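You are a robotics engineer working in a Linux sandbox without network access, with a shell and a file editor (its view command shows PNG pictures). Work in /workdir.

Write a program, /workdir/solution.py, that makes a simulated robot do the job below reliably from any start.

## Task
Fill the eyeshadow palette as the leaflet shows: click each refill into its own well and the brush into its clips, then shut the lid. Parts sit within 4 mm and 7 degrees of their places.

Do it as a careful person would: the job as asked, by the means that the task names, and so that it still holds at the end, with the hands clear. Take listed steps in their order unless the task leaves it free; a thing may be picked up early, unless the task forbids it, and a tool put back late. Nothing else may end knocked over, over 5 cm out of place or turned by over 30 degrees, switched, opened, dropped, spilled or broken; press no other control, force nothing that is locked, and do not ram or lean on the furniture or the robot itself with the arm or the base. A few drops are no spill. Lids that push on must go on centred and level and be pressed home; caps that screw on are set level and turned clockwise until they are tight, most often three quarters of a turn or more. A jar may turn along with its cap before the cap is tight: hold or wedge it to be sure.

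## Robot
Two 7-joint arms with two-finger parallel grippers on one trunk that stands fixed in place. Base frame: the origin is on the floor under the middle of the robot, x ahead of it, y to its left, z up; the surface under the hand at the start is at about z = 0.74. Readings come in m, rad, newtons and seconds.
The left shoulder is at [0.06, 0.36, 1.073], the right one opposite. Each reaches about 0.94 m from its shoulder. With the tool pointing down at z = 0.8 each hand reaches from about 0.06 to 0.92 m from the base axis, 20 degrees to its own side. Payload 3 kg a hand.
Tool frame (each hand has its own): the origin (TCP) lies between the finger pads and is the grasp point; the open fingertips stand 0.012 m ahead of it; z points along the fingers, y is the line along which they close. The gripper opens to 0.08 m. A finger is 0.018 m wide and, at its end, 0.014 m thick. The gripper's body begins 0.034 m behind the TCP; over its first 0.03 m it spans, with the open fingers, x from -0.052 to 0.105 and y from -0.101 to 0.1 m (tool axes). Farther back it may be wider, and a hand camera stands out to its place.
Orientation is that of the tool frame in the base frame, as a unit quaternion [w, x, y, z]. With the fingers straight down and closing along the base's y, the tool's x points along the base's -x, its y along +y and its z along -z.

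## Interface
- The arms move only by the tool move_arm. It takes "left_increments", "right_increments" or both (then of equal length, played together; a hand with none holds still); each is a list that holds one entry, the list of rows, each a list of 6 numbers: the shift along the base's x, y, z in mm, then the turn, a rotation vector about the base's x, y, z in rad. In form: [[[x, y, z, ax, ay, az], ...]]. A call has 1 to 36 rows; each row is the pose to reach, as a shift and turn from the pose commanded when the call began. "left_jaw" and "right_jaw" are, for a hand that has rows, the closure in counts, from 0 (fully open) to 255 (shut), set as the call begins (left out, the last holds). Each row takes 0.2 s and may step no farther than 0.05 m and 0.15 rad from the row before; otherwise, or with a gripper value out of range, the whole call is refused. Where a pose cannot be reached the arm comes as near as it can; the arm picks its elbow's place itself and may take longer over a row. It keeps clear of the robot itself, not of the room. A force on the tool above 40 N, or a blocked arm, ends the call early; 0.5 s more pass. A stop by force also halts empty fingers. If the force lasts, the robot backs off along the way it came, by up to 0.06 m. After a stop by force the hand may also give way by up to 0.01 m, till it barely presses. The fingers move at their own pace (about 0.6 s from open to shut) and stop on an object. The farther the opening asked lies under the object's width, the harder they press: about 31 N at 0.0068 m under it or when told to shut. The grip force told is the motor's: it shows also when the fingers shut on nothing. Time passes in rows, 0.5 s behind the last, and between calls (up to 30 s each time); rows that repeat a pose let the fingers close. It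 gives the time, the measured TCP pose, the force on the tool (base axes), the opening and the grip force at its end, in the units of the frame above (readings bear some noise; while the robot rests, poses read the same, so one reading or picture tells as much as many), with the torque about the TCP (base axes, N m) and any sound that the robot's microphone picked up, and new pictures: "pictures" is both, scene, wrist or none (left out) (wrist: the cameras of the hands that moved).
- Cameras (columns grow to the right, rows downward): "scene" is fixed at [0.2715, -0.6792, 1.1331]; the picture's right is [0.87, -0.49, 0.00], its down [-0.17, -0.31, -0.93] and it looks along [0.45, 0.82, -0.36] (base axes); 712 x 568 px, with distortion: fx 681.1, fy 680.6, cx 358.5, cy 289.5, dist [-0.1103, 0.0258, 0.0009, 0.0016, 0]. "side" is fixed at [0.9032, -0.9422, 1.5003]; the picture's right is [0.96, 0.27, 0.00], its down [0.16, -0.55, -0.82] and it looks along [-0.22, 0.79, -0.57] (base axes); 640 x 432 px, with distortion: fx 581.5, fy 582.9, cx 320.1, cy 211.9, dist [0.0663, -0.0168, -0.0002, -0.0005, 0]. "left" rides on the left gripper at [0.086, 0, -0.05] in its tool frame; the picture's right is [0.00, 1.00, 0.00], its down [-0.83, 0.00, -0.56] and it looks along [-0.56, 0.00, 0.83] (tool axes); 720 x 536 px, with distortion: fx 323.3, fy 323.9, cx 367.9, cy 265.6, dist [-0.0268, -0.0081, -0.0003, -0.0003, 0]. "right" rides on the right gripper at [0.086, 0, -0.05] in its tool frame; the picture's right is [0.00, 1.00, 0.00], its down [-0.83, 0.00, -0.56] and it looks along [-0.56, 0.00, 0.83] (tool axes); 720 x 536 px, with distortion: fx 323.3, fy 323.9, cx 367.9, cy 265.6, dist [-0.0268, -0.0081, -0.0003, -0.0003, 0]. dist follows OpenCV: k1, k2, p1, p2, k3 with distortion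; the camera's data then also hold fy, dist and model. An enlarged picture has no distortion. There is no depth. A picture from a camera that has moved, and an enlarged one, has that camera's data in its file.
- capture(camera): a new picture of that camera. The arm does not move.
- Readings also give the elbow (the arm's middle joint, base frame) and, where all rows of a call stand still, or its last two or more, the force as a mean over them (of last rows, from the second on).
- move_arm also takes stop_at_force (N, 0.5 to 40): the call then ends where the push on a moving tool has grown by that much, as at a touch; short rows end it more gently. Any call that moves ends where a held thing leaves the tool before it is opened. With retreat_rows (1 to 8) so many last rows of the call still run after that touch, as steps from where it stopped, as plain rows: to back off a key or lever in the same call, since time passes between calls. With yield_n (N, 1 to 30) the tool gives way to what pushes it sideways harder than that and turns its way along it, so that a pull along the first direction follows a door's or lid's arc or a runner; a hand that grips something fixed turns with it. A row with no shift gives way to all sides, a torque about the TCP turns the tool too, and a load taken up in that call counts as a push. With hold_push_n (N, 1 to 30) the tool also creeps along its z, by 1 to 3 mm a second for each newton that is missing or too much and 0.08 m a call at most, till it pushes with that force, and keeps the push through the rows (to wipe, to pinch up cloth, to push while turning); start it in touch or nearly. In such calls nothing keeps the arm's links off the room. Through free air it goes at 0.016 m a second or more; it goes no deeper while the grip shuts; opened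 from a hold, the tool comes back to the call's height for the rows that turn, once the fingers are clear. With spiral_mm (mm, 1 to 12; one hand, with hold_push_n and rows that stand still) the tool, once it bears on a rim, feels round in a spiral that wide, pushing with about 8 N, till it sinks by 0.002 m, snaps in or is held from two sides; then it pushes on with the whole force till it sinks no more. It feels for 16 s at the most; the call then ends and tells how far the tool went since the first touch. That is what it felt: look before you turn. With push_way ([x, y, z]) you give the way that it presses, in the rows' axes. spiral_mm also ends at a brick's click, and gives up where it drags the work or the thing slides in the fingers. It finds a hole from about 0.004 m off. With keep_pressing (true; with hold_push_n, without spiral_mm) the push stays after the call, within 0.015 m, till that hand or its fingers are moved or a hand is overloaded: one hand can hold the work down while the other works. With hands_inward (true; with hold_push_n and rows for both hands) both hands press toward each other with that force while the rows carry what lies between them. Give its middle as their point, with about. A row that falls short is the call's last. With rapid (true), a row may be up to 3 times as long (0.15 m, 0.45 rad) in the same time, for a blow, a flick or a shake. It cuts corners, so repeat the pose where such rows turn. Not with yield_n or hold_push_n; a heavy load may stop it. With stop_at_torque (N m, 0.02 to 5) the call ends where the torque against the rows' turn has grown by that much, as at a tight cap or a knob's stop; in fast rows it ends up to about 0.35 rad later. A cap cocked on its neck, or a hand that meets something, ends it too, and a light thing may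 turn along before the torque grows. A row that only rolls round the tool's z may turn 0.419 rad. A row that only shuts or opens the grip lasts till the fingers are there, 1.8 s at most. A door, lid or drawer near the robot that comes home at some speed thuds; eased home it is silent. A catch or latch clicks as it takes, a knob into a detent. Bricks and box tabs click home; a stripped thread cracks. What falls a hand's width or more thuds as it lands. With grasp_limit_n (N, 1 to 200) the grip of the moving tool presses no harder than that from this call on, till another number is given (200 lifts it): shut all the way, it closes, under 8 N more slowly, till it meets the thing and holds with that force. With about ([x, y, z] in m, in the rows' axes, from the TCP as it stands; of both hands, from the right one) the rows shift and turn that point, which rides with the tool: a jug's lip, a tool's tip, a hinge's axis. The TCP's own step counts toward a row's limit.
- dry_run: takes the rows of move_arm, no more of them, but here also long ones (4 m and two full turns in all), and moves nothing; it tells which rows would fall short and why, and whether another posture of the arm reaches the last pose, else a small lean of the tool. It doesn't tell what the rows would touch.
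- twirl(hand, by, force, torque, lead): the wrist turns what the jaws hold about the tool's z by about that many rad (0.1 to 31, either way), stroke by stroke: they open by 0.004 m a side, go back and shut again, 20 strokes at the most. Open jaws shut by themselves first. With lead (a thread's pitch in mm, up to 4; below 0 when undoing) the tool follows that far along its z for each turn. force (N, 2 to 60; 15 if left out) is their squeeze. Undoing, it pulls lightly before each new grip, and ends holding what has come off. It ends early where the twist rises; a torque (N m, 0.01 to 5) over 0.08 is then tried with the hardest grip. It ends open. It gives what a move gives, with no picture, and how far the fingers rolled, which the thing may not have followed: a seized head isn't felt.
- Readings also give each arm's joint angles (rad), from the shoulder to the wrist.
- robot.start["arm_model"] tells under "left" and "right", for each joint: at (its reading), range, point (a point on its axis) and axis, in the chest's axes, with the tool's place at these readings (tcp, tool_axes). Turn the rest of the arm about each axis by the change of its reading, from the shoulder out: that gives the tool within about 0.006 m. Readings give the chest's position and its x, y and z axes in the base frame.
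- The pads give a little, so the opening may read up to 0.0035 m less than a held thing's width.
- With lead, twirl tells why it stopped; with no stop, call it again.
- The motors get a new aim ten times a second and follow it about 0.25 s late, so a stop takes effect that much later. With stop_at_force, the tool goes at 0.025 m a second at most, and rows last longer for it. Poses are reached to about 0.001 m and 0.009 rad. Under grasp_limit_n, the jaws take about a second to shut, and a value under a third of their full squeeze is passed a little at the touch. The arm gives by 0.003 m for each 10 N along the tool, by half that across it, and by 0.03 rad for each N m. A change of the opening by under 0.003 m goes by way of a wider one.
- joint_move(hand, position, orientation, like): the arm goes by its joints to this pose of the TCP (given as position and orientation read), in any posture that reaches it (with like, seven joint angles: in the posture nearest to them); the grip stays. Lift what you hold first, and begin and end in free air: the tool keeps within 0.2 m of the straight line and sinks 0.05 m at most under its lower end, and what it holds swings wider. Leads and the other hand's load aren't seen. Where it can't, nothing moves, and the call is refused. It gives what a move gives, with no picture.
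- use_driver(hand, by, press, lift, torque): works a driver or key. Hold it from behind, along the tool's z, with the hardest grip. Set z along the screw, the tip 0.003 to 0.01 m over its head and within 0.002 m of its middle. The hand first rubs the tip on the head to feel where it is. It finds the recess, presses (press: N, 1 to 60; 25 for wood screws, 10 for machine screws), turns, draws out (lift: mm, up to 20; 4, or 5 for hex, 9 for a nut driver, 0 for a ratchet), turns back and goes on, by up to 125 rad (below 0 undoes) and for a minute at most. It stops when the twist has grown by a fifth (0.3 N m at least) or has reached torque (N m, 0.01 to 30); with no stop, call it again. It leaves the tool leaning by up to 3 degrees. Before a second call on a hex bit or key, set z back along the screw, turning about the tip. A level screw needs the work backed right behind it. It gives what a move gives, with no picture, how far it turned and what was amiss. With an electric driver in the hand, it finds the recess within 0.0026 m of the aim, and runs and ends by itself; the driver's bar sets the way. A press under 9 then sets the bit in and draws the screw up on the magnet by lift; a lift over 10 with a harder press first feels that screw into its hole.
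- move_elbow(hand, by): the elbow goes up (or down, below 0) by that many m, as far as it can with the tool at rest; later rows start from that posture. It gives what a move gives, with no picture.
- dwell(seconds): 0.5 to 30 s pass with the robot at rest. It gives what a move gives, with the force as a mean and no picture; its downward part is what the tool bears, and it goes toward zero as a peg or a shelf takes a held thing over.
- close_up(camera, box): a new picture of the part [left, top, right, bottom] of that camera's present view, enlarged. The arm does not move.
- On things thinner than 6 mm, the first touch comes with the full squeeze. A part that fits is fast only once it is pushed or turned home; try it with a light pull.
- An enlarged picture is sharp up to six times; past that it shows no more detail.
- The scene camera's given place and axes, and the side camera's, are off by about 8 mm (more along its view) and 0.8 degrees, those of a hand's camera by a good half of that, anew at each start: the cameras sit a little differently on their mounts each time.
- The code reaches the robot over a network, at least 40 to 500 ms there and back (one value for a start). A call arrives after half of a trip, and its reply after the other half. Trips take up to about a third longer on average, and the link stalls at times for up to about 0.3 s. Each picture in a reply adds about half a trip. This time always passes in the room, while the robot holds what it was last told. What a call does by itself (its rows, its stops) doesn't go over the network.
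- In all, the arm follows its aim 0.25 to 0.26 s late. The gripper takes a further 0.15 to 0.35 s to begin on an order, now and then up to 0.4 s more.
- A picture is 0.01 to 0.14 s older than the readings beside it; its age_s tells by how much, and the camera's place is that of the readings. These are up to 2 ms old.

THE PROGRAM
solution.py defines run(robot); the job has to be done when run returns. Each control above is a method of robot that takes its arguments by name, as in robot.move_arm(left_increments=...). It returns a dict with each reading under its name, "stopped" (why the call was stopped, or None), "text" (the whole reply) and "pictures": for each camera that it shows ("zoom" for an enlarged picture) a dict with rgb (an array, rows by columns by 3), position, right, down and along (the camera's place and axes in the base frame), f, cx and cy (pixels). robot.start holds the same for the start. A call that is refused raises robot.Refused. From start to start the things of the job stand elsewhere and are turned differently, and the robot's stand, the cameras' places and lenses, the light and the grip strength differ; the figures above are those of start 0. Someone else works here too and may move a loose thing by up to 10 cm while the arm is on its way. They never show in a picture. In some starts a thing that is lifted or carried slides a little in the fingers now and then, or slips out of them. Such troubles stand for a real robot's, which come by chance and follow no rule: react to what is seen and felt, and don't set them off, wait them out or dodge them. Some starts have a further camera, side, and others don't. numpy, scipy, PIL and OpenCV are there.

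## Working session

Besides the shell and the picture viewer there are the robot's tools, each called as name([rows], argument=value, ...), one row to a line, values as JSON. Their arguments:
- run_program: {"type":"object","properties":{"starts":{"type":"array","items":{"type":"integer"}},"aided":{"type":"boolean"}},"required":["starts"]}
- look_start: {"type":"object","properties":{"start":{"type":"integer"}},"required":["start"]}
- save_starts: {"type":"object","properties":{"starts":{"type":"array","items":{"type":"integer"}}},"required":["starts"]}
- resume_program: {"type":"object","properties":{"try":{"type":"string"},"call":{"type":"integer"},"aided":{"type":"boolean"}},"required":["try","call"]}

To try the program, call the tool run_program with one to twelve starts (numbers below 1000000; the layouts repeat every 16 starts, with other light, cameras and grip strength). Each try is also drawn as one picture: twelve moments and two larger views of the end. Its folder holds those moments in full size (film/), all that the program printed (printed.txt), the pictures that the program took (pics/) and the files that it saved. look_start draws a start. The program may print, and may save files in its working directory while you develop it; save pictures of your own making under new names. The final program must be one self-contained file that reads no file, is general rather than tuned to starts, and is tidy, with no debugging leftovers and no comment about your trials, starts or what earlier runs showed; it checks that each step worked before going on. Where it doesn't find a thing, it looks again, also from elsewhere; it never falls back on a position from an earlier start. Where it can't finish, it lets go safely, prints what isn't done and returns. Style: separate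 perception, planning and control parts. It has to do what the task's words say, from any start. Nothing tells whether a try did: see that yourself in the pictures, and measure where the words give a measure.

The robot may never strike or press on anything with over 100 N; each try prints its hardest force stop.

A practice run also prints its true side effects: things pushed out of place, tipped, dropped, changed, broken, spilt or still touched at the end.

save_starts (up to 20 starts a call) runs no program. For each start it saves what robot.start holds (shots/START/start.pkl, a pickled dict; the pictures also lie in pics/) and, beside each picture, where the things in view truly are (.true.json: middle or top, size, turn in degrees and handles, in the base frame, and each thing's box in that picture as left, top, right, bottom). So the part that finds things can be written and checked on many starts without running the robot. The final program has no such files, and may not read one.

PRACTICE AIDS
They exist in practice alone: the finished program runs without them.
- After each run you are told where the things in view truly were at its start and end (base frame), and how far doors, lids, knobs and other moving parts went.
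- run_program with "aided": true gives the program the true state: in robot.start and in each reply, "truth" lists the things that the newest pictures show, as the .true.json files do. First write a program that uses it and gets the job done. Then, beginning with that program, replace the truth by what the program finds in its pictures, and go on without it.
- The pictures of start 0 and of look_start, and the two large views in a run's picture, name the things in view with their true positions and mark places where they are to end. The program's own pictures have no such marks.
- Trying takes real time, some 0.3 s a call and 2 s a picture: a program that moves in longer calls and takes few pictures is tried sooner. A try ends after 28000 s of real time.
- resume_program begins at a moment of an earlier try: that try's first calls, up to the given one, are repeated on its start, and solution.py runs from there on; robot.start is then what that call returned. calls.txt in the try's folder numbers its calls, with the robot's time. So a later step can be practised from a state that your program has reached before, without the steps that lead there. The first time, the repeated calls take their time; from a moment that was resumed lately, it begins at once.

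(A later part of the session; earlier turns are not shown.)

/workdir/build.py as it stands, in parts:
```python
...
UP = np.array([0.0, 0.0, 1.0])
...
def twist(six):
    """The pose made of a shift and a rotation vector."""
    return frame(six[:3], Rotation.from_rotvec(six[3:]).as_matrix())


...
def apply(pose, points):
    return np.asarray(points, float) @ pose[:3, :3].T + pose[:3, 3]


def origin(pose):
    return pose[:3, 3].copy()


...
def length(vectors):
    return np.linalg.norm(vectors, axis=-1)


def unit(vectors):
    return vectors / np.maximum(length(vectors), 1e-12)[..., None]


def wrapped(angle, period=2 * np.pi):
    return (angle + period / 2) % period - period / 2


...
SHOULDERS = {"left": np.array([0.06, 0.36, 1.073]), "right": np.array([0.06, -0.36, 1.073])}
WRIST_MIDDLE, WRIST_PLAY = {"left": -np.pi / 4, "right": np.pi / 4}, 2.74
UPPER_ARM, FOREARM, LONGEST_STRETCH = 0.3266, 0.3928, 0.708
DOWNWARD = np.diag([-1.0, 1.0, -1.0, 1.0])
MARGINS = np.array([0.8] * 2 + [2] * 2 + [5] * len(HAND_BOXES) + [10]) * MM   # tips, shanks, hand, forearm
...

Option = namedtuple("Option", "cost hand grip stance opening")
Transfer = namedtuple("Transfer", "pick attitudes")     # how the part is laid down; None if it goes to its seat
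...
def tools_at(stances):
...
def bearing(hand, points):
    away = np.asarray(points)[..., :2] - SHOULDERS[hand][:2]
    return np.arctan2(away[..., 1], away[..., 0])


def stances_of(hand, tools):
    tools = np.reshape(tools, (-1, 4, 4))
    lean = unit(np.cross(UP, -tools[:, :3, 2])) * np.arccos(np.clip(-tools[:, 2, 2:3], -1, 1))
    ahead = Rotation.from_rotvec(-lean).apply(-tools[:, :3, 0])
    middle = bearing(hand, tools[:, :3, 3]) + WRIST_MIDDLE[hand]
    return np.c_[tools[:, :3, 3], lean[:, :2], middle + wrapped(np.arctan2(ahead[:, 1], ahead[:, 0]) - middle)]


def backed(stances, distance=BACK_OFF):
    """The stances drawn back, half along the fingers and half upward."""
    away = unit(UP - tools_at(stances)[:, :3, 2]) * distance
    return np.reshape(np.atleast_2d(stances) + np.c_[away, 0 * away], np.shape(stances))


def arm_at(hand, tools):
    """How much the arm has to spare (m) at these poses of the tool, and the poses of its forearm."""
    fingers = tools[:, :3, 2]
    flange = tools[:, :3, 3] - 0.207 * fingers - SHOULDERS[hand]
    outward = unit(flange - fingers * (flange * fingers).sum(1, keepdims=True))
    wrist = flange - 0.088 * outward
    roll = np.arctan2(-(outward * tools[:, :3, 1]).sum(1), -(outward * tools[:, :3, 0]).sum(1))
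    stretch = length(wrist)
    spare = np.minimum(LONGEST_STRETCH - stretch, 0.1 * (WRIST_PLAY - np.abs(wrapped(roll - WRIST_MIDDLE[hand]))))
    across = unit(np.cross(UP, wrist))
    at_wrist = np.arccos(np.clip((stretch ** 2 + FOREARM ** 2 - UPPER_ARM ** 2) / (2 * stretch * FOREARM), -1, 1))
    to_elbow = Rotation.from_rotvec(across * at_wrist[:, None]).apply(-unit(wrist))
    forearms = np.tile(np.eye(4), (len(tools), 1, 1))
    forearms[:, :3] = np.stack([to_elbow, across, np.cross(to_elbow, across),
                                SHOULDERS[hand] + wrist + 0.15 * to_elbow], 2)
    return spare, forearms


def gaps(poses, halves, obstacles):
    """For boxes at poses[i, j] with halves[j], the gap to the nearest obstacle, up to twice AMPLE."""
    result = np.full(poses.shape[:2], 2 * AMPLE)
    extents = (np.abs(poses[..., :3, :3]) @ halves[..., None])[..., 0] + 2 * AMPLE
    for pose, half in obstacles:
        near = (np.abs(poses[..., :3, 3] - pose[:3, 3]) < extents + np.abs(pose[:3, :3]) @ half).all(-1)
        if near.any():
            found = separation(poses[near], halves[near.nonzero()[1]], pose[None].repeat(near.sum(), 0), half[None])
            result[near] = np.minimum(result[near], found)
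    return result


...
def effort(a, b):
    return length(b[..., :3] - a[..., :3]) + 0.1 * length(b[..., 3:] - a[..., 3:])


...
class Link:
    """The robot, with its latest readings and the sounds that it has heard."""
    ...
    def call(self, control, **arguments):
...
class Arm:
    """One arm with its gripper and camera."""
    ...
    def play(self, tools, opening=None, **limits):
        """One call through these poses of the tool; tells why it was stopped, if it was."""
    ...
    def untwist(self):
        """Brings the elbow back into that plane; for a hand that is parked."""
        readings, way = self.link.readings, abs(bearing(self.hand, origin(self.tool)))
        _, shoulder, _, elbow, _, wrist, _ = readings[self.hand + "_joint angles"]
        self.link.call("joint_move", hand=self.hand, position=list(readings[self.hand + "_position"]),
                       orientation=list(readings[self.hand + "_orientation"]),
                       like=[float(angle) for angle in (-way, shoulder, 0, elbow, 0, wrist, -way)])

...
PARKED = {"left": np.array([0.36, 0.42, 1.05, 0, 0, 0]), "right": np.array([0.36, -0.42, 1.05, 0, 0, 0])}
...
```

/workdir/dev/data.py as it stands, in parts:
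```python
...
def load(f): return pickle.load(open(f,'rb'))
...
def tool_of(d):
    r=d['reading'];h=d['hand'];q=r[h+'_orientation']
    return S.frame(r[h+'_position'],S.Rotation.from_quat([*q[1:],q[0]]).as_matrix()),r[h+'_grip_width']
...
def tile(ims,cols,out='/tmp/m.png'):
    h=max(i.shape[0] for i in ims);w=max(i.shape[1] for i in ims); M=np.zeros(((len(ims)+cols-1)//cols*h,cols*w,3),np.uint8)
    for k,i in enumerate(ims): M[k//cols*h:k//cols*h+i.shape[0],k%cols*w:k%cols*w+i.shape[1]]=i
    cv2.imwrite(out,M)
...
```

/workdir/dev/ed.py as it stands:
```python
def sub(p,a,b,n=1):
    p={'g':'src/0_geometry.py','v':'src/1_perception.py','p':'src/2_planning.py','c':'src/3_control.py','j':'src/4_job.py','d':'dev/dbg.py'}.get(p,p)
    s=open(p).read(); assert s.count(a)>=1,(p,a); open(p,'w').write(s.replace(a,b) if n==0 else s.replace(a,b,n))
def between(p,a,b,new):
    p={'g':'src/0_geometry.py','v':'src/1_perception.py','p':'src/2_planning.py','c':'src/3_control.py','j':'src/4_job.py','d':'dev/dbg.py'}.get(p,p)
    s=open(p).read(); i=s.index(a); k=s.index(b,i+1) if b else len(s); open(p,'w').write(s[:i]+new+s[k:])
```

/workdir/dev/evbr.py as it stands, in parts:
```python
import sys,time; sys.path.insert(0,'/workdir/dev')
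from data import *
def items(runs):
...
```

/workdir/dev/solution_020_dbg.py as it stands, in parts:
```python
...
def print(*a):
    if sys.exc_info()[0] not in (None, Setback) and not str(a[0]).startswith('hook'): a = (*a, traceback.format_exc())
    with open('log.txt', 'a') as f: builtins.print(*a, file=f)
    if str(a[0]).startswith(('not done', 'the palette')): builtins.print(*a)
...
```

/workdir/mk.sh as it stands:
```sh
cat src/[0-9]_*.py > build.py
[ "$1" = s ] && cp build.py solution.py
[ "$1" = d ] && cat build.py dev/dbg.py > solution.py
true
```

```bash
cd /workdir; for s in 16 17 21 22 25 26 27 28; do echo "== $s"; grep -E "^setback|STRESS|CRASH|Error" runs/021_start$s/log.txt | cut -c1-90 | uniq -c | head -14; done
```

```text
== 16
      1 STRESS cannot flip pink 0
      1 STRESS cannot flip orange 0
      1 STRESS case orange 0.052849106610594526 2.0227794932852907
      1 setback: the case is no longer where it was
== 17
      1 STRESS cannot flip pink 0
      1 STRESS flipped teal 1
      1 STRESS case brown 0.029479170188306033 1.1749400363824876
      1 setback: the case is no longer where it was
      1 setback: the orange is no longer where it was
== 21
      1 STRESS cannot flip teal 0
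      1 STRESS cannot flip brown 0
      1 STRESS case brown 0.07934375817682122 2.4467839184570956
      1 setback: the case is no longer where it was
      1 setback: the left arm was stopped: stopped in row 10 (left hand): the arm was blocked (for
      1 setback: the left arm was stopped: stopped in row 4 (left hand): the arm was blocked (fore
      1 setback: the left arm was stopped: stopped in row 4 (left hand): the arm was blocked; the 
      1 setback: the left arm was stopped: stopped in row 2 (left hand): the arm was blocked; the 
      4 setback: the left arm was stopped: stopped in row 2 (left hand): the arm was blocked (fore
      1 setback: the left arm was stopped: stopped in row 4 (left hand): the arm was blocked; the 
      2 setback: the left arm was stopped: stopped in row 2 (left hand): the arm was blocked; the 
      2 setback: the left arm was stopped: stopped in row 2 (left hand): the arm was blocked (fore
      2 setback: the left arm was stopped: stopped in row 2 (left hand): the arm was blocked; the 
== 22
      1 STRESS cannot flip purple 0
      1 STRESS case cream 0.046904346141437056 0.3988116750434141
      1 setback: the case is no longer where it was
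      1 STRESS cannot flip orange 1
== 25
      1 STRESS cannot flip purple 1
      1 setback: the purple is no longer where it was
      1 STRESS cannot flip cream 0
      1 STRESS case orange 0.032789693488867254 2.6301161572460243
      1 setback: the case is no longer where it was
      1 setback: the brush did not snap in
== 26
      1 STRESS cannot flip cream 0
      1 setback: the left arm was stopped: stopped in row 19 (left hand): the arm was blocked; the
      1 setback: the brown is no longer where it was
     11 setback: the brown was not found
      1 setback: the brown is no longer where it was
== 27
      1 setback: the teal is no longer where it was
      1 STRESS cannot flip brown 0
      1 STRESS case brush 0.05200532977301557 3.294680939058895
      1 setback: the case is no longer where it was
== 28
      1 setback: the purple is no longer where it was
      1 STRESS cannot flip pink 0
      1 STRESS flipped cream 1
      1 setback: the cream was not found
      1 setback: the cream is no longer where it was
     13 setback: the right arm fell short
```

```bash
cd /workdir; grep -v twist runs/021_start21/log.txt | sed -n '/done: putting in the brush/,$p' | cut -c1-170 | head -20; echo; grep twist runs/021_start21/log.txt | tail -3 | cut -c1-150;  echo =====; grep -v twist runs/021_start28/log.txt | sed -n '/done: putting in the pink/,$p' | cut -c1-170 | head -30
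```

```text
done: putting in the brush
 case 237 [661.4 -56.8 753.4] tilt 0.1 yaw 8 [0.661, -0.056, 0.751]
 stroke 240 left 0.09 [ 0.7   0.02  0.85  0.15 -1.04  0.14] [ 0.76  0.03  0.83  0.05 -0.35  0.14]
  swept 241 [ 762.2    27.6   830.     55.58 -355.02  142.47] [0.2, -0.2, -0.2] 0.0166 0.1
  swept 243 [  702.9     18.4    845.2    149.39 -1039.36   145.74] [-1.1, -0.9, -2.3] 0.0024 11.7
   call 246 move_arm stopped in row 10 (left hand): the arm was blocked (forearm on something outside); the commanded pos []
setback: the left arm was stopped: stopped in row 10 (left hand): the arm was blocked (forearm on something outside); the commanded pose is now the measured one
   call 247 move_arm stopped in row 4 (left hand): the arm was blocked (forearm on something outside); the commanded pose []
setback: the left arm was stopped: stopped in row 4 (left hand): the arm was blocked (forearm on something outside); the commanded pose is now the measured one
   call 248 move_arm stopped in row 4 (left hand): the arm was blocked; the commanded pose is now the measured one []
setback: the left arm was stopped: stopped in row 4 (left hand): the arm was blocked; the commanded pose is now the measured one
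   call 249 move_arm stopped in row 2 (left hand): the arm was blocked; the commanded pose is now the measured one []
setback: the left arm was stopped: stopped in row 2 (left hand): the arm was blocked; the commanded pose is now the measured one
   call 250 move_arm stopped in row 2 (left hand): the arm was blocked (forearm on something outside); the commanded pose []
setback: the left arm was stopped: stopped in row 2 (left hand): the arm was blocked (forearm on something outside); the commanded pose is now the measured one
   call 251 move_arm stopped in row 2 (left hand): the arm was blocked (forearm on something outside); the commanded pose []
setback: the left arm was stopped: stopped in row 2 (left hand): the arm was blocked (forearm on something outside); the commanded pose is now the measured one
   call 252 move_arm stopped in row 2 (left hand): the arm was blocked (forearm on something outside); the commanded pose []
setback: the left arm was stopped: stopped in row 2 (left hand): the arm was blocked (forearm on something outside); the commanded pose is now the measured one
   call 253 move_arm stopped in row 2 (left hand): the arm was blocked (forearm on something outside); the commanded pose []

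   twist 258 left [-1.19  0.61  1.58  2.53 -1.76  0.78  1.75] [0.53 0.17 0.93] [0.21 0.5  1.33]
   twist 259 left [-1.19  0.61  1.58  2.54 -1.76  0.78  1.74] [0.52 0.17 0.93] [0.2  0.5  1.33]
   twist 260 left [-1.2   0.61  1.58  2.54 -1.76  0.78  1.74] [0.52 0.17 0.94] [0.2  0.5  1.33]
=====
done: putting in the pink
 pick 118 cream left grip[-6.6  0.  16.6] p-30.0 [ 0.71  0.37  0.77 -0.29  0.43 -2.54] 0.66
  held w 0.0314 [698.3 367.6 756.5] tilt 0.2 yaw 124
 lay 124 2
   met [ 0.15 -0.33  0.6   1.29 -4.41 -2.25] [0.2, -1.2, 1.5] [-0.01, -0.02, 0.02]
STRESS flipped cream 1
 examine 133 cream 1 None [0.48, 0.24, 0.756]
 examine 150 cream 3 None [0.48, 0.24, 0.756]
setback: the cream was not found
 examine 172 cream 3 [479.5 239.7 755.7] tilt 90.3 yaw -60 [0.48, 0.24, 0.756]
 pick 172 cream left grip[-2.2  0.  15.7] p-38.0 [ 0.47  0.23  0.77  0.45 -0.79 -2.62] 0.74
setback: the cream is no longer where it was
 examine 192 cream 4 [482.1 238.8 754.9] tilt 89.9 yaw 165 [0.48, 0.24, 0.756]
 pick 192 cream right grip[-2.2  0.  15.7] p-38.0 [ 0.47  0.23  0.77  0.46 -0.78  3.67] 0.73
  held w 0.0312 [479.6 239.6 754.8] tilt 90.8 yaw 29
 lay 200 3
   call 201 move_arm None ['right hand out of reach, approached as far as the arm can: row 16 (row 16: joint 3, 6 at its end (1 ']
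setback: the right arm fell short
 lay 201 7
   call 202 move_arm None ['right hand out of reach, approached as far as the arm can: row 4 (row 4: joint 3, 6 at its end (1 is']
   call 207 move_arm None ['right hand out of reach, approached as far as the arm can: row 3 (row 3: joint 5, 6, 7 at its end (1']
setback: the right arm fell short
   call 208 move_arm None ['right hand out of reach, approached as far as the arm can: row 3 (row 3: joint 5, 6, 7 at its end (1']
setback: the right arm fell short
   call 209 move_arm None ['right hand out of reach, approached as far as the arm can: row 3 (row 3: joint 6, 7 at its end (1 is']
setback: the right arm fell short
   call 210 move_arm None ['right hand out of reach, approached as far as the arm can: row 3 (row 3: joint 6, 7 at its end (1 is']
setback: the right arm fell short
   call 211 move_arm None ['right hand out of reach, approached as far as the arm can: row 3 (row 3: joint 6, 7 at its end (1 is']
setback: the right arm fell short
```

```bash
cd /workdir; grep -E "twist|stroke|swept" runs/021_start21/log.txt | tail -26 | head -14 | cut -c1-150; echo; grep -E "twist|pick|lay" runs/021_start28/log.txt | sed -n '/pick 192/,$p' | head -12 | cut -c1-150; echo; grep -B8 -A6 "arm was blocked; the comm" runs/021_start26/log.txt | cut -c1-150 | head -30; python3 - <<'EOF'
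import pickle,glob,numpy as np
np.set_printoptions(precision=3,suppress=True,linewidth=170)
f=sorted(glob.glob('/workdir/shots/*/start.pkl'))[0]; s=pickle.load(open(f,'rb')); m=s['arm_model']
for h in('left',):
    print(h,{k:v for k,v in m[h].items() if k!='joints'} if isinstance(m[h],dict) else None)
    for j in m[h].get('joints',[]): print(j)
EOF
```

```text
   twist 239 left [-0.32  1.13  1.08  1.91 -2.4   1.26  2.07] [0.68 0.01 0.84] [0.37 0.38 1.17]
   twist 240 left [-0.3   1.15  1.06  1.84 -2.4   1.22  2.04] [0.7  0.02 0.84] [0.37 0.38 1.17]
 stroke 240 left 0.09 [ 0.7   0.02  0.85  0.15 -1.04  0.14] [ 0.76  0.03  0.83  0.05 -0.35  0.14]
   twist 241 left [-0.27  1.39  1.23  1.34 -1.67  1.16  1.27] [0.76 0.03 0.83] [0.38 0.37 1.1 ]
  swept 241 [ 762.2    27.6   830.     55.58 -355.02  142.47] [0.2, -0.2, -0.2] 0.0166 0.1
   twist 242 left [-0.27  1.39  1.23  1.34 -1.66  1.16  1.27] [0.76 0.03 0.83] [0.38 0.37 1.1 ]
   twist 243 left [-0.29  1.14  1.05  1.83 -2.39  1.21  2.04] [0.7  0.02 0.85] [0.37 0.38 1.17]
  swept 243 [  702.9     18.4    845.2    149.39 -1039.36   145.74] [-1.1, -0.9, -2.3] 0.0024 11.7
   twist 244 left [-0.3   1.14  1.05  1.83 -2.39  1.21  2.04] [0.7  0.02 0.85] [0.37 0.38 1.17]
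   twist 245 left [-0.31  1.13  1.07  1.92 -2.4   1.27  2.08] [0.67 0.02 0.84] [0.37 0.38 1.17]
   twist 246 left [-0.87  0.83  1.36  2.37 -2.    1.    1.88] [0.58 0.14 0.91] [0.28 0.5  1.27]
   twist 247 left [-0.93  0.74  1.38  2.4  -1.93  0.92  1.86] [0.57 0.15 0.91] [0.26 0.49 1.3 ]
   twist 248 left [-1.01  0.72  1.44  2.44 -1.88  0.89  1.81] [0.56 0.16 0.92] [0.24 0.5  1.3 ]
   twist 249 left [-1.02  0.72  1.44  2.44 -1.88  0.89  1.81] [0.56 0.16 0.92] [0.24 0.5  1.3 ]

 pick 192 cream right grip[-2.2  0.  15.7] p-38.0 [ 0.47  0.23  0.77  0.46 -0.78  3.67] 0.73
   twist 195 right [-1.31 -1.25  2.1   1.88 -0.52 -0.37 -1.49] [0.46 0.23 0.8 ] [ 0.05 -0.04  1.13]
   twist 197 right [-1.31 -1.32  2.1   1.85 -0.48 -0.37 -1.47] [0.46 0.23 0.78] [ 0.05 -0.04  1.11]
   twist 198 right [-1.34 -1.36  2.11  1.8  -0.47 -0.37 -1.46] [0.47 0.23 0.77] [ 0.06 -0.03  1.1 ]
   twist 199 right [-1.34 -1.36  2.1   1.8  -0.47 -0.37 -1.46] [0.47 0.23 0.77] [ 0.06 -0.03  1.1 ]
   twist 200 right [-1.28 -1.28  2.08  1.89 -0.51 -0.38 -1.47] [0.46 0.23 0.8 ] [ 0.04 -0.04  1.12]
 lay 200 3
   twist 201 right [-2.13 -1.06  2.85  1.13 -2.45 -0.57  0.8 ] [0.48 0.21 0.8 ] [ 0.25 -0.11  1.16]
 lay 201 7
   twist 202 right [-2.08 -1.08  2.85  1.08 -2.68 -0.57  1.05] [0.47 0.21 0.8 ] [ 0.23 -0.1   1.15]
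   twist 203 right [-2.03 -1.13  2.74  1.08 -2.48 -0.57  0.93] [0.47 0.21 0.78] [ 0.23 -0.09  1.14]
   twist 204 right [-2.03 -1.13  2.74  1.08 -2.48 -0.56  0.93] [0.47 0.21 0.78] [ 0.23 -0.09  1.14]

  aim 133 grip[1.6 0.6 9.3] p-1.5 miss [0.07 0.13 0.36] [0.  0.1 0.5] drop 5.3
  before press [1.71 0.17 0.21] 0.6
   call 139 move_arm stopped in row 6 (right hand): F; the commanded  ['heard: snap']
  press True 0.7755 [0.0, -0.2, -0.1]
done: putting in the teal
 pick 140 brown left grip[-2.2  0.  15.7] p-38.0 [ 0.7   0.32  0.76  0.24 -0.37  0.87] 0.5
  held w 0.0313 [702.3 322.1 752.7] tilt 15.3 yaw -41
 lay 147 2
   call 148 move_arm stopped in row 19 (left hand): the arm was blocked; the commanded pose is now the measured one []
   twist 148 left [-0.69  0.87  0.85  2.06  0.14  0.83  0.98] [0.56 0.18 0.8 ] [0.31 0.49 1.23]
setback: the left arm was stopped: stopped in row 19 (left hand): the arm was blocked; the commanded pose is now the measured one
 lay 148 7
   call 149 move_arm stopped in row 3 (left hand): the arm was blocked (forearm on something outside); the commanded pose []
   twist 149 left [-0.65  0.85  0.81  2.05  0.22  0.85  0.94] [0.56 0.18 0.8 ] [0.32 0.48 1.24]
   twist 150 left [-0.62  0.91  0.77  2.02  0.21  0.82  0.92] [0.56 0.18 0.77] [0.33 0.48 1.22]
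   twist 151 left [-0.62  0.91  0.77  2.02  0.21  0.82  0.92] [0.56 0.18 0.77] [0.33 0.48 1.22]
   twist 152 left [-0.65  0.85  0.8   2.02  0.23  0.89  0.93] [0.57 0.19 0.8 ] [0.31 0.48 1.24]
left {'at': [0.31206, 0.06423, 0.0747, 2.14361, -0.00593, 0.93393, 0.3906], 'range': [[-2.86234, 2.86234], [-1.72788, 1.72788], [-2.86234, 2.86234], [0.10472, 3.03687], [-2.86234, 2.86234], [-0.57596, 3.12414], [-3.64774, 2.07694]], 'point': [[0.06, 0.36, 0.0], [0.06, 0.36, 0.0], [0.0793, 0.3538, 0.3153], [0.1556, 0.3227, 0.3101], [0.4866, 0.1871, 0.148], [0.4866, 0.1871, 0.148], [0.568, 0.1536, 0.041]], 'axis': [[0.0, 0.0, -1.0], [0.307, 0.9517, 0.0], [-0.0611, 0.0197, -0.9979], [0.3771, 0.9262, -0.0048], [-0.7435, 0.3058, 0.5948], [0.3804, 0.9248, 0.0], [0.0, 0.0, 1.0]], 'slides': [False, False, False, False, False, False, False], 'tcp': [0.568, 0.1536, -0.059], 'tool_axes': [[-1.0, -0.0004, 0.0], [-0.0004, 1.0, 0.0], [0.0, 0.0, -1.0]]}
```

```bash
cd /workdir; cat > dev/m_elbow.py <<'EOF'

import pickle
np.set_printoptions(precision=2, suppress=True, linewidth=170)
def run(robot):
    link = Link(robot); rec = []; out = open('log.txt', 'w')
    def q(h): return np.array(link.readings[h + '_joint angles'])
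    def go(h, goal, n, fix):
        arm = Arm(link, h); start = arm.stance
        for k in range(n):
            st = np.linspace(start + (goal - start) * k / n, start + (goal - start) * (k + 1) / n, 0 + int(max(length((goal - start)[3:]) / n / .1, length((goal - start)[:3]) / n / .03)) + 3)[1:]
            q0 = q(h); T0 = arm.tool; s = arm.play(tools_at(st)); rec.append((h, q0, T0, tools_at(st), q(h), arm.tool))
            line = f"{h} {q(h)} e{np.array(link.readings[h + '_elbow'])} {s or ''} {effort(arm.stance, st[-1]) * 1000:.0f}"
            if fix and abs(q(h)[2]) > .2:
                t = link.readings['t']; T = arm.tool; r = link.call('move_elbow', hand=h, by=.3)
                line += f" -> {q(h)} e{np.array(link.readings[h + '_elbow'])} {link.readings['t'] - t:.1f}s d{length(origin(T) - origin(arm.tool)) * 1000:.1f} " + ' '.join(l[:90] for l in r['text'].splitlines() if not l.startswith(('left_', 'right_', 't:', 'chest')))
            print(line, file=out, flush=True)
    P = {h: np.array(v) for h, v in PARKED.items()}
    go('right', P['right'], 1, False)
    for fix in (False, True):
        print('fix', fix, file=out)
        go('left', P['left'], 1, fix)
        go('left', np.array([.55, .15, .97, 0, 0, -2.8]), 3, fix)
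        go('left', np.array([.55, .15, .97, .15, -1.04, .14]), 4, fix)
        go('left', np.array([.66, .05, .97, .15, -1.04, .14]), 1, fix)
        go('left', np.array([.58, .15, .97, 0, 0, .14]), 2, fix)
        go('left', np.array([.6, .3, .97, .24, -.37, .87]), 1, fix)
        go('left', np.array([.56, .18, .97, -.5, .6, -1]), 3, fix)
        go('left', P['left'], 2, fix)
        Arm(link, 'left').untwist()
    go('right', np.array([.47, .1, .97, 0, 0, 3.67]), 4, True)
    go('right', np.array([.47, .23, .95, .46, -.78, 3.67]), 2, True)
    go('right', np.array([.49, .21, .95, -.46, .78, 3.0]), 4, True)
    r = robot.dry_run(right_increments=[[[0, 0, 0, 0, 0, -1.5], [0, 0, 0, 0, 0, 1.5]]]); print(r['text'], [k for k in r], file=out)
    pickle.dump((rec, robot.start['arm_model'], {k: v for k, v in link.readings.items() if 'chest' in k}), open('moves.pkl', 'wb'))
EOF
sh mk.sh; cat build.py dev/m_elbow.py > solution.py
```

```text
(no output)
```

run_program(starts=[35], aided=true)

```text
start 35: the program ran to its end; ended at 134 s after 65 calls; force stops 0; side effects: none; picture: runs/022_start35/film.png
truly, at the start (base frame, m): palette case middle [0.603, 0.156, 0.751], turned -91.0 degrees; cream eyeshadow refill middle [0.568, 0.272, 0.747], turned 159.0 degrees; pink eyeshadow refill middle [0.826, -0.161, 0.747], turned -101.0 degrees; purple eyeshadow refill middle [0.657, 0.537, 0.747], turned -17.0 degrees; orange eyeshadow refill middle [0.657, 0.28, 0.747], turned -116.0 degrees; brown eyeshadow refill middle [0.913, 0.4, 0.747], turned -93.0 degrees; teal eyeshadow refill middle [0.664, -0.057, 0.756], turned -88.0 degrees; eyeshadow brush middle [0.73, 0.074, 0.745], turned 178.0 degrees; brush board middle [0.661, -0.044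, 0.75], turned -99.0 degrees; palette lid middle [0.711, 0.154, 0.797], turned to 125.0 degrees (shut 0.0, open 125.0); refill board middle [0.673, 0.405, 0.744], turned -90.0 degrees; palette leaflet middle [0.914, 0.144, 0.873], turned -90.0 degrees
truly, at the end (base frame, m): palette case middle [0.603, 0.156, 0.751], turned -91.0 degrees; cream eyeshadow refill middle [0.568, 0.272, 0.747], turned 159.0 degrees; pink eyeshadow refill middle [0.826, -0.161, 0.747], turned -101.0 degrees; purple eyeshadow refill middle [0.657, 0.537, 0.747], turned -17.0 degrees; orange eyeshadow refill middle [0.657, 0.28, 0.747], turned -116.0 degrees; brown eyeshadow refill middle [0.913, 0.4, 0.747], turned -93.0 degrees; teal eyeshadow refill middle [0.664, -0.057, 0.756], turned -88.0 degrees; eyeshadow brush middle [0.73, 0.074, 0.745], turned 178.0 degrees; palette lid middle [0.711, 0.154, 0.797], turned to 125.0 degrees (shut 0.0, open 125.0); refill board middle [0.673, 0.405, 0.744], turned -90.0 degrees; brush board middle [0.661, -0.044, 0.75], turned -99.0 degrees; palette leaflet middle [0.914, 0.144, 0.873], turned -90.0 degrees
truly, parts that move: palette lid turns from 0 (shut) to 125 (open) degrees: 125 at the start, 125 to 125 on the way, 125 at the end
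```

```bash
cd /workdir; cp dev/solution_020_clean.py solution.py; cat runs/022_start35/log.txt | cut -c1-230
```

```text
right [ 0.02 -0.79 -0.21  2.81 -0.16  1.11 -0.06] e[-0.11 -0.38  1.35]  1
fix False
left [-0.08 -0.78 -0.12  2.81 -0.09  1.11 -0.12] e[-0.1   0.36  1.35]  1
left [ 0.26 -0.52 -0.17  2.71 -0.11  0.95 -0.76] e[-0.02  0.4   1.39]  1
left [ 0.51 -0.22 -0.24  2.52 -0.06  0.84 -1.55] e[0.08 0.37 1.4 ]  1
left [ 0.6   0.09 -0.2   2.24  0.02  0.81 -2.41] e[0.16 0.31 1.38]  1
left [ 0.63  0.02 -0.21  2.4  -0.29  0.51 -1.41] e[0.14 0.32 1.39]  1
left [ 0.6  -0.   -0.22  2.48 -0.92  0.32 -0.11] e[0.14 0.33 1.39]  1
left [ 0.6   0.   -0.21  2.45 -1.65  0.37  1.31] e[0.14 0.33 1.39]  1
left [ 1.98  1.04 -1.54  2.66 -0.46 -0.42  1.55] e[0.03 0.08 1.23]  2
left [ 1.67  0.98 -1.3   2.17 -0.43 -0.14  1.52] e[0.11 0.08 1.23]  1
left [ 1.19  0.27 -0.76  2.24 -0.39  0.29  0.99] e[0.17 0.25 1.36]  1
left [ 0.91  0.19 -0.54  2.14  0.13  0.84  0.43] e[0.18 0.28 1.37]  2
left [ 0.91  0.04 -0.79  2.41 -0.63  0.43  1.55] e[0.15 0.34 1.38]  1
left [ 0.82  0.09 -0.64  2.27  0.07  0.75  0.39] e[0.16 0.32 1.38]  1
left [ 0.72  0.23 -0.57  2.05  0.45  1.18 -0.47] e[0.2  0.3  1.36]  1
left [ 0.52  0.41 -0.42  1.85  0.68  1.58 -1.15] e[0.25 0.29 1.34]  2
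left [ 0.6  -0.22 -0.55  2.42  0.17  1.2  -0.5 ] e[0.08 0.4  1.4 ]  1
left [ 0.17 -0.82 -0.36  2.81 -0.28  1.14  0.05] e[-0.11  0.42  1.35]  1
fix True
left [-0.19 -0.77 -0.01  2.81 -0.01  1.1  -0.2 ] e[-0.1   0.33  1.36]  1
left [ 0.13 -0.51 -0.05  2.71 -0.03  0.95 -0.83] e[-0.02  0.38  1.39]  2
left [ 0.37 -0.21 -0.09  2.52 -0.02  0.84 -1.58] e[0.08 0.36 1.4 ]  2
left [ 0.46  0.09 -0.05  2.24  0.    0.81 -2.39] e[0.16 0.31 1.38]  1
left [ 0.48  0.02 -0.07  2.4  -0.28  0.52 -1.41] e[0.14 0.32 1.39]  2
left [ 0.47  0.   -0.09  2.47 -0.93  0.32 -0.11] e[0.13 0.33 1.39]  1
left [ 0.47  0.   -0.08  2.45 -1.63  0.37  1.29] e[0.14 0.33 1.39]  1
left [ 1.98  1.06 -1.55  2.65 -0.5  -0.42  1.61] e[0.03 0.07 1.23]  1 -> [ 1.73  0.58 -0.99  2.57  0.92 -0.54  0.14] e[0.09 0.14 1.31] 2.3s d0.7 left hand out of reach, approached as far as the arm can: row 1
left [ 1.69  1.05 -1.12  2.07  1.02 -0.09  0.22] e[0.1  0.06 1.2 ]  2 -> [ 1.63  0.92 -1.32  2.08 -0.99 -0.1   2.01] e[0.12 0.09 1.25] 2.8s d0.6 left hand out of reach, approached as far as the arm can: row 1
left [ 1.07  0.25 -0.64  2.23 -0.51  0.31  1.06] e[0.17 0.26 1.36]  2 -> [ 1.06  0.25 -0.63  2.23 -0.49  0.31  1.05] e[0.17 0.26 1.36] 0.9s d0.3 left hand out of reach, approached as far as the arm can: row 1
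left [ 0.81  0.17 -0.43  2.15  0.09  0.83  0.46] e[0.17 0.29 1.37]  1 -> [ 0.81  0.18 -0.43  2.14  0.09  0.84  0.46] e[0.17 0.29 1.37] 0.9s d1.0 left hand out of reach, approached as far as the arm can: row 1
left [ 0.77  0.04 -0.65  2.41 -0.64  0.43  1.55] e[0.15 0.34 1.39]  1 -> [ 0.77  0.04 -0.65  2.41 -0.64  0.43  1.55] e[0.15 0.34 1.39] 0.9s d0.2 left hand out of reach, approached as far as the arm can: row 1
left [ 0.71  0.09 -0.53  2.27  0.07  0.74  0.39] e[0.16 0.33 1.38]  1 -> [ 0.71  0.09 -0.53  2.27  0.06  0.74  0.39] e[0.16 0.33 1.38] 0.9s d1.3 left hand out of reach, approached as far as the arm can: row 1
left [ 0.64  0.22 -0.49  2.06  0.43  1.17 -0.46] e[0.2  0.31 1.37]  2 -> [ 0.64  0.22 -0.49  2.06  0.43  1.17 -0.45] e[0.2  0.31 1.37] 0.9s d0.2 left hand out of reach, approached as far as the arm can: row 1
left [ 0.46  0.4  -0.35  1.84  0.65  1.57 -1.14] e[0.25 0.3  1.33]  1 -> [ 0.46  0.4  -0.35  1.84  0.65  1.57 -1.13] e[0.25 0.3  1.33] 1.0s d0.3 left hand out of reach, approached as far as the arm can: row 1
left [ 0.47 -0.2  -0.43  2.41  0.2   1.21 -0.53] e[0.09 0.38 1.4 ]  2 -> [ 0.47 -0.2  -0.43  2.41  0.2   1.21 -0.53] e[0.09 0.38 1.4 ] 0.9s d0.7 left hand out of reach, approached as far as the arm can: row 1
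left [ 0.12 -0.81 -0.3   2.81 -0.24  1.12  0.01] e[-0.11  0.4   1.35]  2 -> [-0.02 -0.78 -0.16  2.81 -0.13  1.1  -0.09] e[-0.11  0.37  1.36] 1.1s d0.9 left hand out of reach, approached as far as the arm can: row 1
right [ 0.4  -0.64 -0.19  2.77 -0.14  1.   -0.6 ] e[-0.05 -0.42  1.38]  1
right [ 0.73 -0.35 -0.21  2.6  -0.09  0.89 -1.24] e[ 0.05 -0.4   1.4 ]  1 -> [ 0.73 -0.35 -0.21  2.6  -0.09  0.89 -1.24] e[ 0.05 -0.39  1.4 ] 0.9s d0.3 right hand out of reach, approached as far as the arm can: row 1
right [ 0.9  -0.02 -0.19  2.32 -0.    0.85 -2.04] e[ 0.12 -0.31  1.39]  2
right [ 0.95  0.32 -0.12  1.92  0.05  0.92 -2.85] e[ 0.17 -0.22  1.35]  2
right [ 1.13  0.35 -0.23  2.06 -0.28  0.33 -2.49] e[ 0.15 -0.2   1.34]  1 -> [ 1.13  0.35 -0.23  2.06 -0.28  0.33 -2.49] e[ 0.15 -0.2   1.34] 0.9s d0.5 right hand out of reach, approached as far as the arm can: row 1
right [ 1.8   0.78 -0.99  2.   -0.55 -0.17 -1.85] e[ 0.07 -0.1   1.27]  1 -> [ 1.12  0.51 -0.21  1.83 -1.68  0.25 -1.11] e[ 0.17 -0.16  1.31] 2.5s d0.6 right hand out of reach, approached as far as the arm can: row 1
right [ 0.76  0.51  0.22  1.82 -0.63  0.48 -2.06] e[ 0.21 -0.19  1.31]  2 -> [ 0.76  0.5   0.22  1.82 -0.63  0.48 -2.06] e[ 0.21 -0.19  1.31] 0.9s d0.6 right hand out of reach, approached as far as the arm can: row 1
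right [ 0.66  0.67  0.38  1.45 -0.26  1.07 -2.25] e[ 0.25 -0.18  1.27]  1 -> [ 0.66  0.67  0.38  1.45 -0.26  1.07 -2.25] e[ 0.24 -0.18  1.27] 0.9s d0.4 right hand out of reach, approached as far as the arm can: row 1
right [ 0.8   1.19  0.34  0.47 -0.14  1.9  -2.21] e[ 0.27 -0.11  1.12]  4 -> [ 0.79  1.17  0.32  0.51 -0.12  1.88 -2.21] e[ 0.27 -0.11  1.12] 1.0s d0.8 right hand out of reach, approached as far as the arm can: row 1
right [ 0.79  1.17  0.32  0.51 -0.12  1.88 -2.21] e[ 0.27 -0.11  1.12]  59 -> [ 0.79  1.17  0.32  0.51 -0.12  1.88 -2.21] e[ 0.27 -0.11  1.12] 1.0s d0.1 right hand out of reach, approached as far as the arm can: row 1
right hand would fall short: row 2 (row 2: the arm is stretched; short by 0.002 m and 1.396 rad; another posture of the arm reaches the last pose) ['stopped', 'text', 'right hand would fall short', 'truth', 'pictures']
```

```bash
cd /workdir; git init -q . 2>/dev/null; printf 'runs\nshots\n__pycache__\nstart*\nlook*\n' > .gitignore; git add -A src dev/*.py dev/*.md mk.sh >/dev/null 2>&1; git -c user.name=a -c user.email=a@b commit -qm "before exact arm model"; cat > /tmp/e.py <<'EOF'
import sys; sys.path.insert(0,'/workdir/dev'); from ed import *
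sub('p','''WRIST_MIDDLE, WRIST_PLAY = {"left": -np.pi / 4, "right": np.pi / 4}, 2.74
UPPER_ARM, FOREARM, LONGEST_STRETCH = 0.3266, 0.3928, 0.708
''','''UPPER_ARM, FOREARM, FOREARM_CRANK, LONGEST_STRETCH = 0.3266, 0.3928, 0.2116, 0.708
WRIST_OFFSET, HAND_LENGTH = 0.088, 0.207
ROLL_MIDDLE, ROLL_PLAY = {"left": -np.pi / 4, "right": np.pi / 4}, 2.7
MOST_TWIST, LEAST_BEND = 2.5, 0.27          # of the forearm about its length, and of the hand from the forearm
''')
sub('p','''Option = namedtuple("Option"''','''Posture = namedtuple("Posture", "wrist to_elbow twist bend roll")
Option = namedtuple("Option"''')
between('p','def stances_of(','def backed(','''def dot(a, b):
    return (a * b).sum(-1)


def postures(hand, tools):
    """How the arm stands at these poses of the tool, with its elbow in the upright plane: the wrist's
    place from the shoulder, the direction from there to the elbow, and the last three joint angles."""
    fingers = tools[:, :3, 2]
    flange = tools[:, :3, 3] - HAND_LENGTH * fingers - SHOULDERS[hand]
    outward = unit(flange * [1, 1, 0])
    for _ in range(5):
        wrist = flange - WRIST_OFFSET * outward
        stretch, ahead = length(wrist), unit(wrist * [1, 1, 0])
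        at_wrist = np.arccos(np.clip((stretch ** 2 + FOREARM ** 2 - UPPER_ARM ** 2) / (2 * stretch * FOREARM), -1, 1))
        slope = (np.arcsin(wrist[:, 2] / stretch) - at_wrist)[:, None]
        forearm = np.cos(slope - FOREARM_CRANK) * ahead + np.sin(slope - FOREARM_CRANK) * UP
        outward, before = unit(forearm - fingers * dot(forearm, fingers)[:, None]), outward
    settled = length(outward - before) < 0.2
    roll = np.arctan2(-dot(outward, tools[:, :3, 1]), -dot(outward, tools[:, :3, 0]))
    return Posture(wrist, -np.cos(slope) * ahead - np.sin(slope) * UP,
                   np.arccos(np.clip(dot(unit(np.cross(forearm, fingers)), np.cross(UP, ahead)), -1, 1)),
                   np.arccos(np.clip(dot(forearm, fingers), -1, 1)) * settled,
                   ROLL_MIDDLE[hand] + wrapped(roll - ROLL_MIDDLE[hand]))


def stances_of(hand, tools, roll=None):
    """The stances for poses of the tool; the roll of the wrist, if it is known, settles the whole turns."""
    tools = np.reshape(tools, (-1, 4, 4))
    lean = unit(np.cross(UP, -tools[:, :3, 2])) * np.arccos(np.clip(-tools[:, 2, 2:3], -1, 1))
    ahead = Rotation.from_rotvec(-lean).apply(-tools[:, :3, 0])
    about = bearing(hand, tools[:, :3, 3]) + (postures(hand, tools).roll if roll is None else roll)
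    return np.c_[tools[:, :3, 3], lean[:, :2], about + wrapped(np.arctan2(ahead[:, 1], ahead[:, 0]) - about)]


''')
between('p','def arm_at(','def gaps(','''def arm_at(hand, tools):
    """How much the arm has to spare (m) at these poses of the tool, and the poses of its forearm."""
    wrist, to_elbow, twisted, bend, roll = postures(hand, tools)
    spare = np.min([LONGEST_STRETCH - length(wrist), 0.1 * (ROLL_PLAY - np.abs(roll - ROLL_MIDDLE[hand])),
                    0.1 * (MOST_TWIST - twisted), 0.15 * (bend - LEAST_BEND)], 0)
    across = unit(np.cross(UP, wrist))
    forearms = np.tile(np.eye(4), (len(tools), 1, 1))
    forearms[:, :3] = np.stack([to_elbow, across, np.cross(to_elbow, across),
                                SHOULDERS[hand] + wrist + 0.15 * to_elbow], 2)
    return spare, forearms


''')
s=open('src/2_planning.py').read(); s=s.replace('''def dot(a, b):
    return (a * b).sum(-1)


''',''); open('src/2_planning.py','w').write(s)
sub('g','''def unit(vectors):''','''def dot(a, b):
    return (a * b).sum(-1)


def unit(vectors):''')
EOF
python3 /tmp/e.py; sh mk.sh; grep -n "WRIST_MIDDLE\|WRIST_PLAY" build.py; cat > /tmp/k.py <<'EOF'
import sys; sys.path.insert(0,'/workdir/dev')
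from data import *
rows=[]
for f in sorted(glob.glob('runs/02[01]_*/v*.pkl')):
    d=load(f); h=d['hand']; T,_=tool_of(d); q=np.array(d['reading'][h+'_joint angles']); p=S.postures(h,T[None])
    rows.append((np.sin(q[1])*np.sin(q[2]),abs(q[4]),p.twist[0],q[5],p.bend[0],q[6]*(1 if h=='left' else -1),p.roll[0],S.arm_at(h,T[None])[0][0],h=='left',d['reading'][h+'_elbow'][1]))
r=np.array(rows); np.save('/tmp/k.npy',r); print(len(r))
for lo,hi in((0,.03),(.03,.1),(.1,.2),(.2,.3),(.3,1)):
    m=(abs(r[:,0])>=lo)&(abs(r[:,0])<hi); print(lo,m.sum(),[np.percentile(abs(r[m,i]-r[m,i+1]),[50,99]).round(3) for i in(1,3,5)],(r[m,7]<0).sum())
print(r[(abs(r[:,0])>.3)|(r[:,7]<0)].round(2)[:40])
EOF
python3 /tmp/k.py
```

```text
1365
0 355 [array([0.016, 2.823]), array([0.001, 0.097]), array([0.011, 3.233])] 33
0.03 387 [array([0.079, 0.307]), array([0.004, 0.05 ]), array([0.05 , 0.639])] 18
0.1 320 [array([0.181, 0.394]), array([0.013, 0.072]), array([0.122, 0.297])] 2
0.2 195 [array([0.325, 0.807]), array([0.033, 0.133]), array([0.198, 0.593])] 3
0.3 108 [array([0.487, 1.445]), array([0.07 , 0.686]), array([0.298, 0.803])] 1
[[ 0.04  0.32  0.19  0.06  0.   -0.26 -0.2  -0.04  0.   -0.27]
 [ 0.02  0.11  0.02  0.09  0.09  0.09  0.02 -0.03  1.    0.24]
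 [-0.15  0.09  2.72 -0.19  0.    0.34 -3.44 -0.04  1.    0.26]
 [-0.04  0.38  3.11 -0.16  0.    0.32 -3.17 -0.06  1.    0.3 ]
 [ 0.06  0.32  0.01  0.1   0.08 -0.25  0.01 -0.03  0.   -0.22]
 [ 0.33  0.26  0.09  1.3   1.28  0.67  0.81  0.01  0.   -0.2 ]
 [ 0.32  0.    0.59  0.49  0.57 -0.1   0.27  0.05  0.   -0.25]
 [-0.07  0.07  1.91 -0.03  0.   -1.57  0.38 -0.04  1.    0.33]
 [-0.4   0.69  0.01  0.67  0.54  0.79  1.23  0.04  1.    0.16]
 [-0.4   0.71  0.01  0.64  0.51  0.79  1.25  0.04  1.    0.16]
 [-0.4   0.71  0.01  0.65  0.52  0.79  1.25  0.04  1.    0.16]
 [-0.39  0.71  0.    0.65  0.52  0.78  1.23  0.04  1.    0.16]
 [-0.39  0.65  0.    0.7   0.59  0.81  1.23  0.05  1.    0.17]
 [ 0.37  0.49  0.    0.89  0.82  1.52  1.27  0.06  1.    0.29]
 [-0.1   0.41  2.99 -0.19  0.    0.48 -3.21 -0.05  1.    0.38]
 [ 0.3   0.45  0.01  0.78  0.73 -1.16 -1.41  0.07  1.    0.21]
 [-0.01  0.21  3.13 -0.13  0.    0.17 -3.14 -0.06  1.    0.3 ]
 [ 0.03  0.09  0.01  0.16  0.16 -0.07  0.01 -0.02  0.   -0.2 ]
 [ 0.41  0.2   0.41  0.77  0.8  -1.91 -2.3   0.08  1.    0.45]
 [ 0.58  0.63  0.06  1.16  1.06 -2.26 -2.57  0.04  1.    0.33]
 [-0.07  0.07  0.2   0.25  0.25  0.51  0.7  -0.    1.    0.27]
 [ 0.03  0.22  0.06  0.07  0.06  0.18  0.06 -0.03  1.    0.27]
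 [ 0.    0.03  0.01  0.11  0.11 -0.02 -0.   -0.02  0.   -0.27]
 [-0.05  0.08  0.13  1.31  1.32 -0.82 -0.84 -0.    0.   -0.15]
 [ 0.36  0.39  0.15  0.77  0.74 -1.33 -1.65  0.07  1.    0.31]
 [ 0.3   0.05  0.49  0.74  0.8  -1.57 -1.81  0.08  1.    0.45]
 [ 0.33  0.42  0.01  0.93  0.89 -1.24 -1.44  0.05  1.    0.28]
 [ 0.33  0.43  0.    0.9   0.86 -1.22 -1.43  0.05  1.    0.27]
 [ 0.34  0.42  0.02  0.89  0.85 -1.23 -1.45  0.05  1.    0.28]
 [ 0.33  0.41  0.02  0.93  0.89 -1.24 -1.45  0.05  1.    0.28]
 [ 0.32  0.33  0.12  0.83  0.8   0.88  1.12  0.08  0.   -0.38]
 [ 0.44  0.41  0.19  0.9   0.86  1.45  1.74  0.05  0.   -0.4 ]
 [ 0.04  0.33  0.12  0.04  0.03 -0.26  0.13 -0.04  0.   -0.29]
 [ 0.31  0.25  0.09  1.24  1.22  0.7   0.86  0.04  0.   -0.32]
 [ 0.31  0.03  0.63  0.45  0.54 -0.07  0.32  0.04  0.   -0.34]
 [ 0.01  0.03  0.01  0.13  0.13  0.03 -0.   -0.02  1.    0.23]
 [ 0.    0.06  0.68  0.    0.    0.04  0.86 -0.04  1.    0.32]
 [ 0.03  0.18  0.02  0.11  0.11 -0.14 -0.02 -0.02  0.   -0.28]
 [ 0.25  0.17  0.09  1.39  1.38  0.71  0.8  -0.    0.   -0.21]
 [ 0.01  0.18  0.   -0.02  0.    0.14 -0.01 -0.04  1.    0.32]]bash: git: command not found
```

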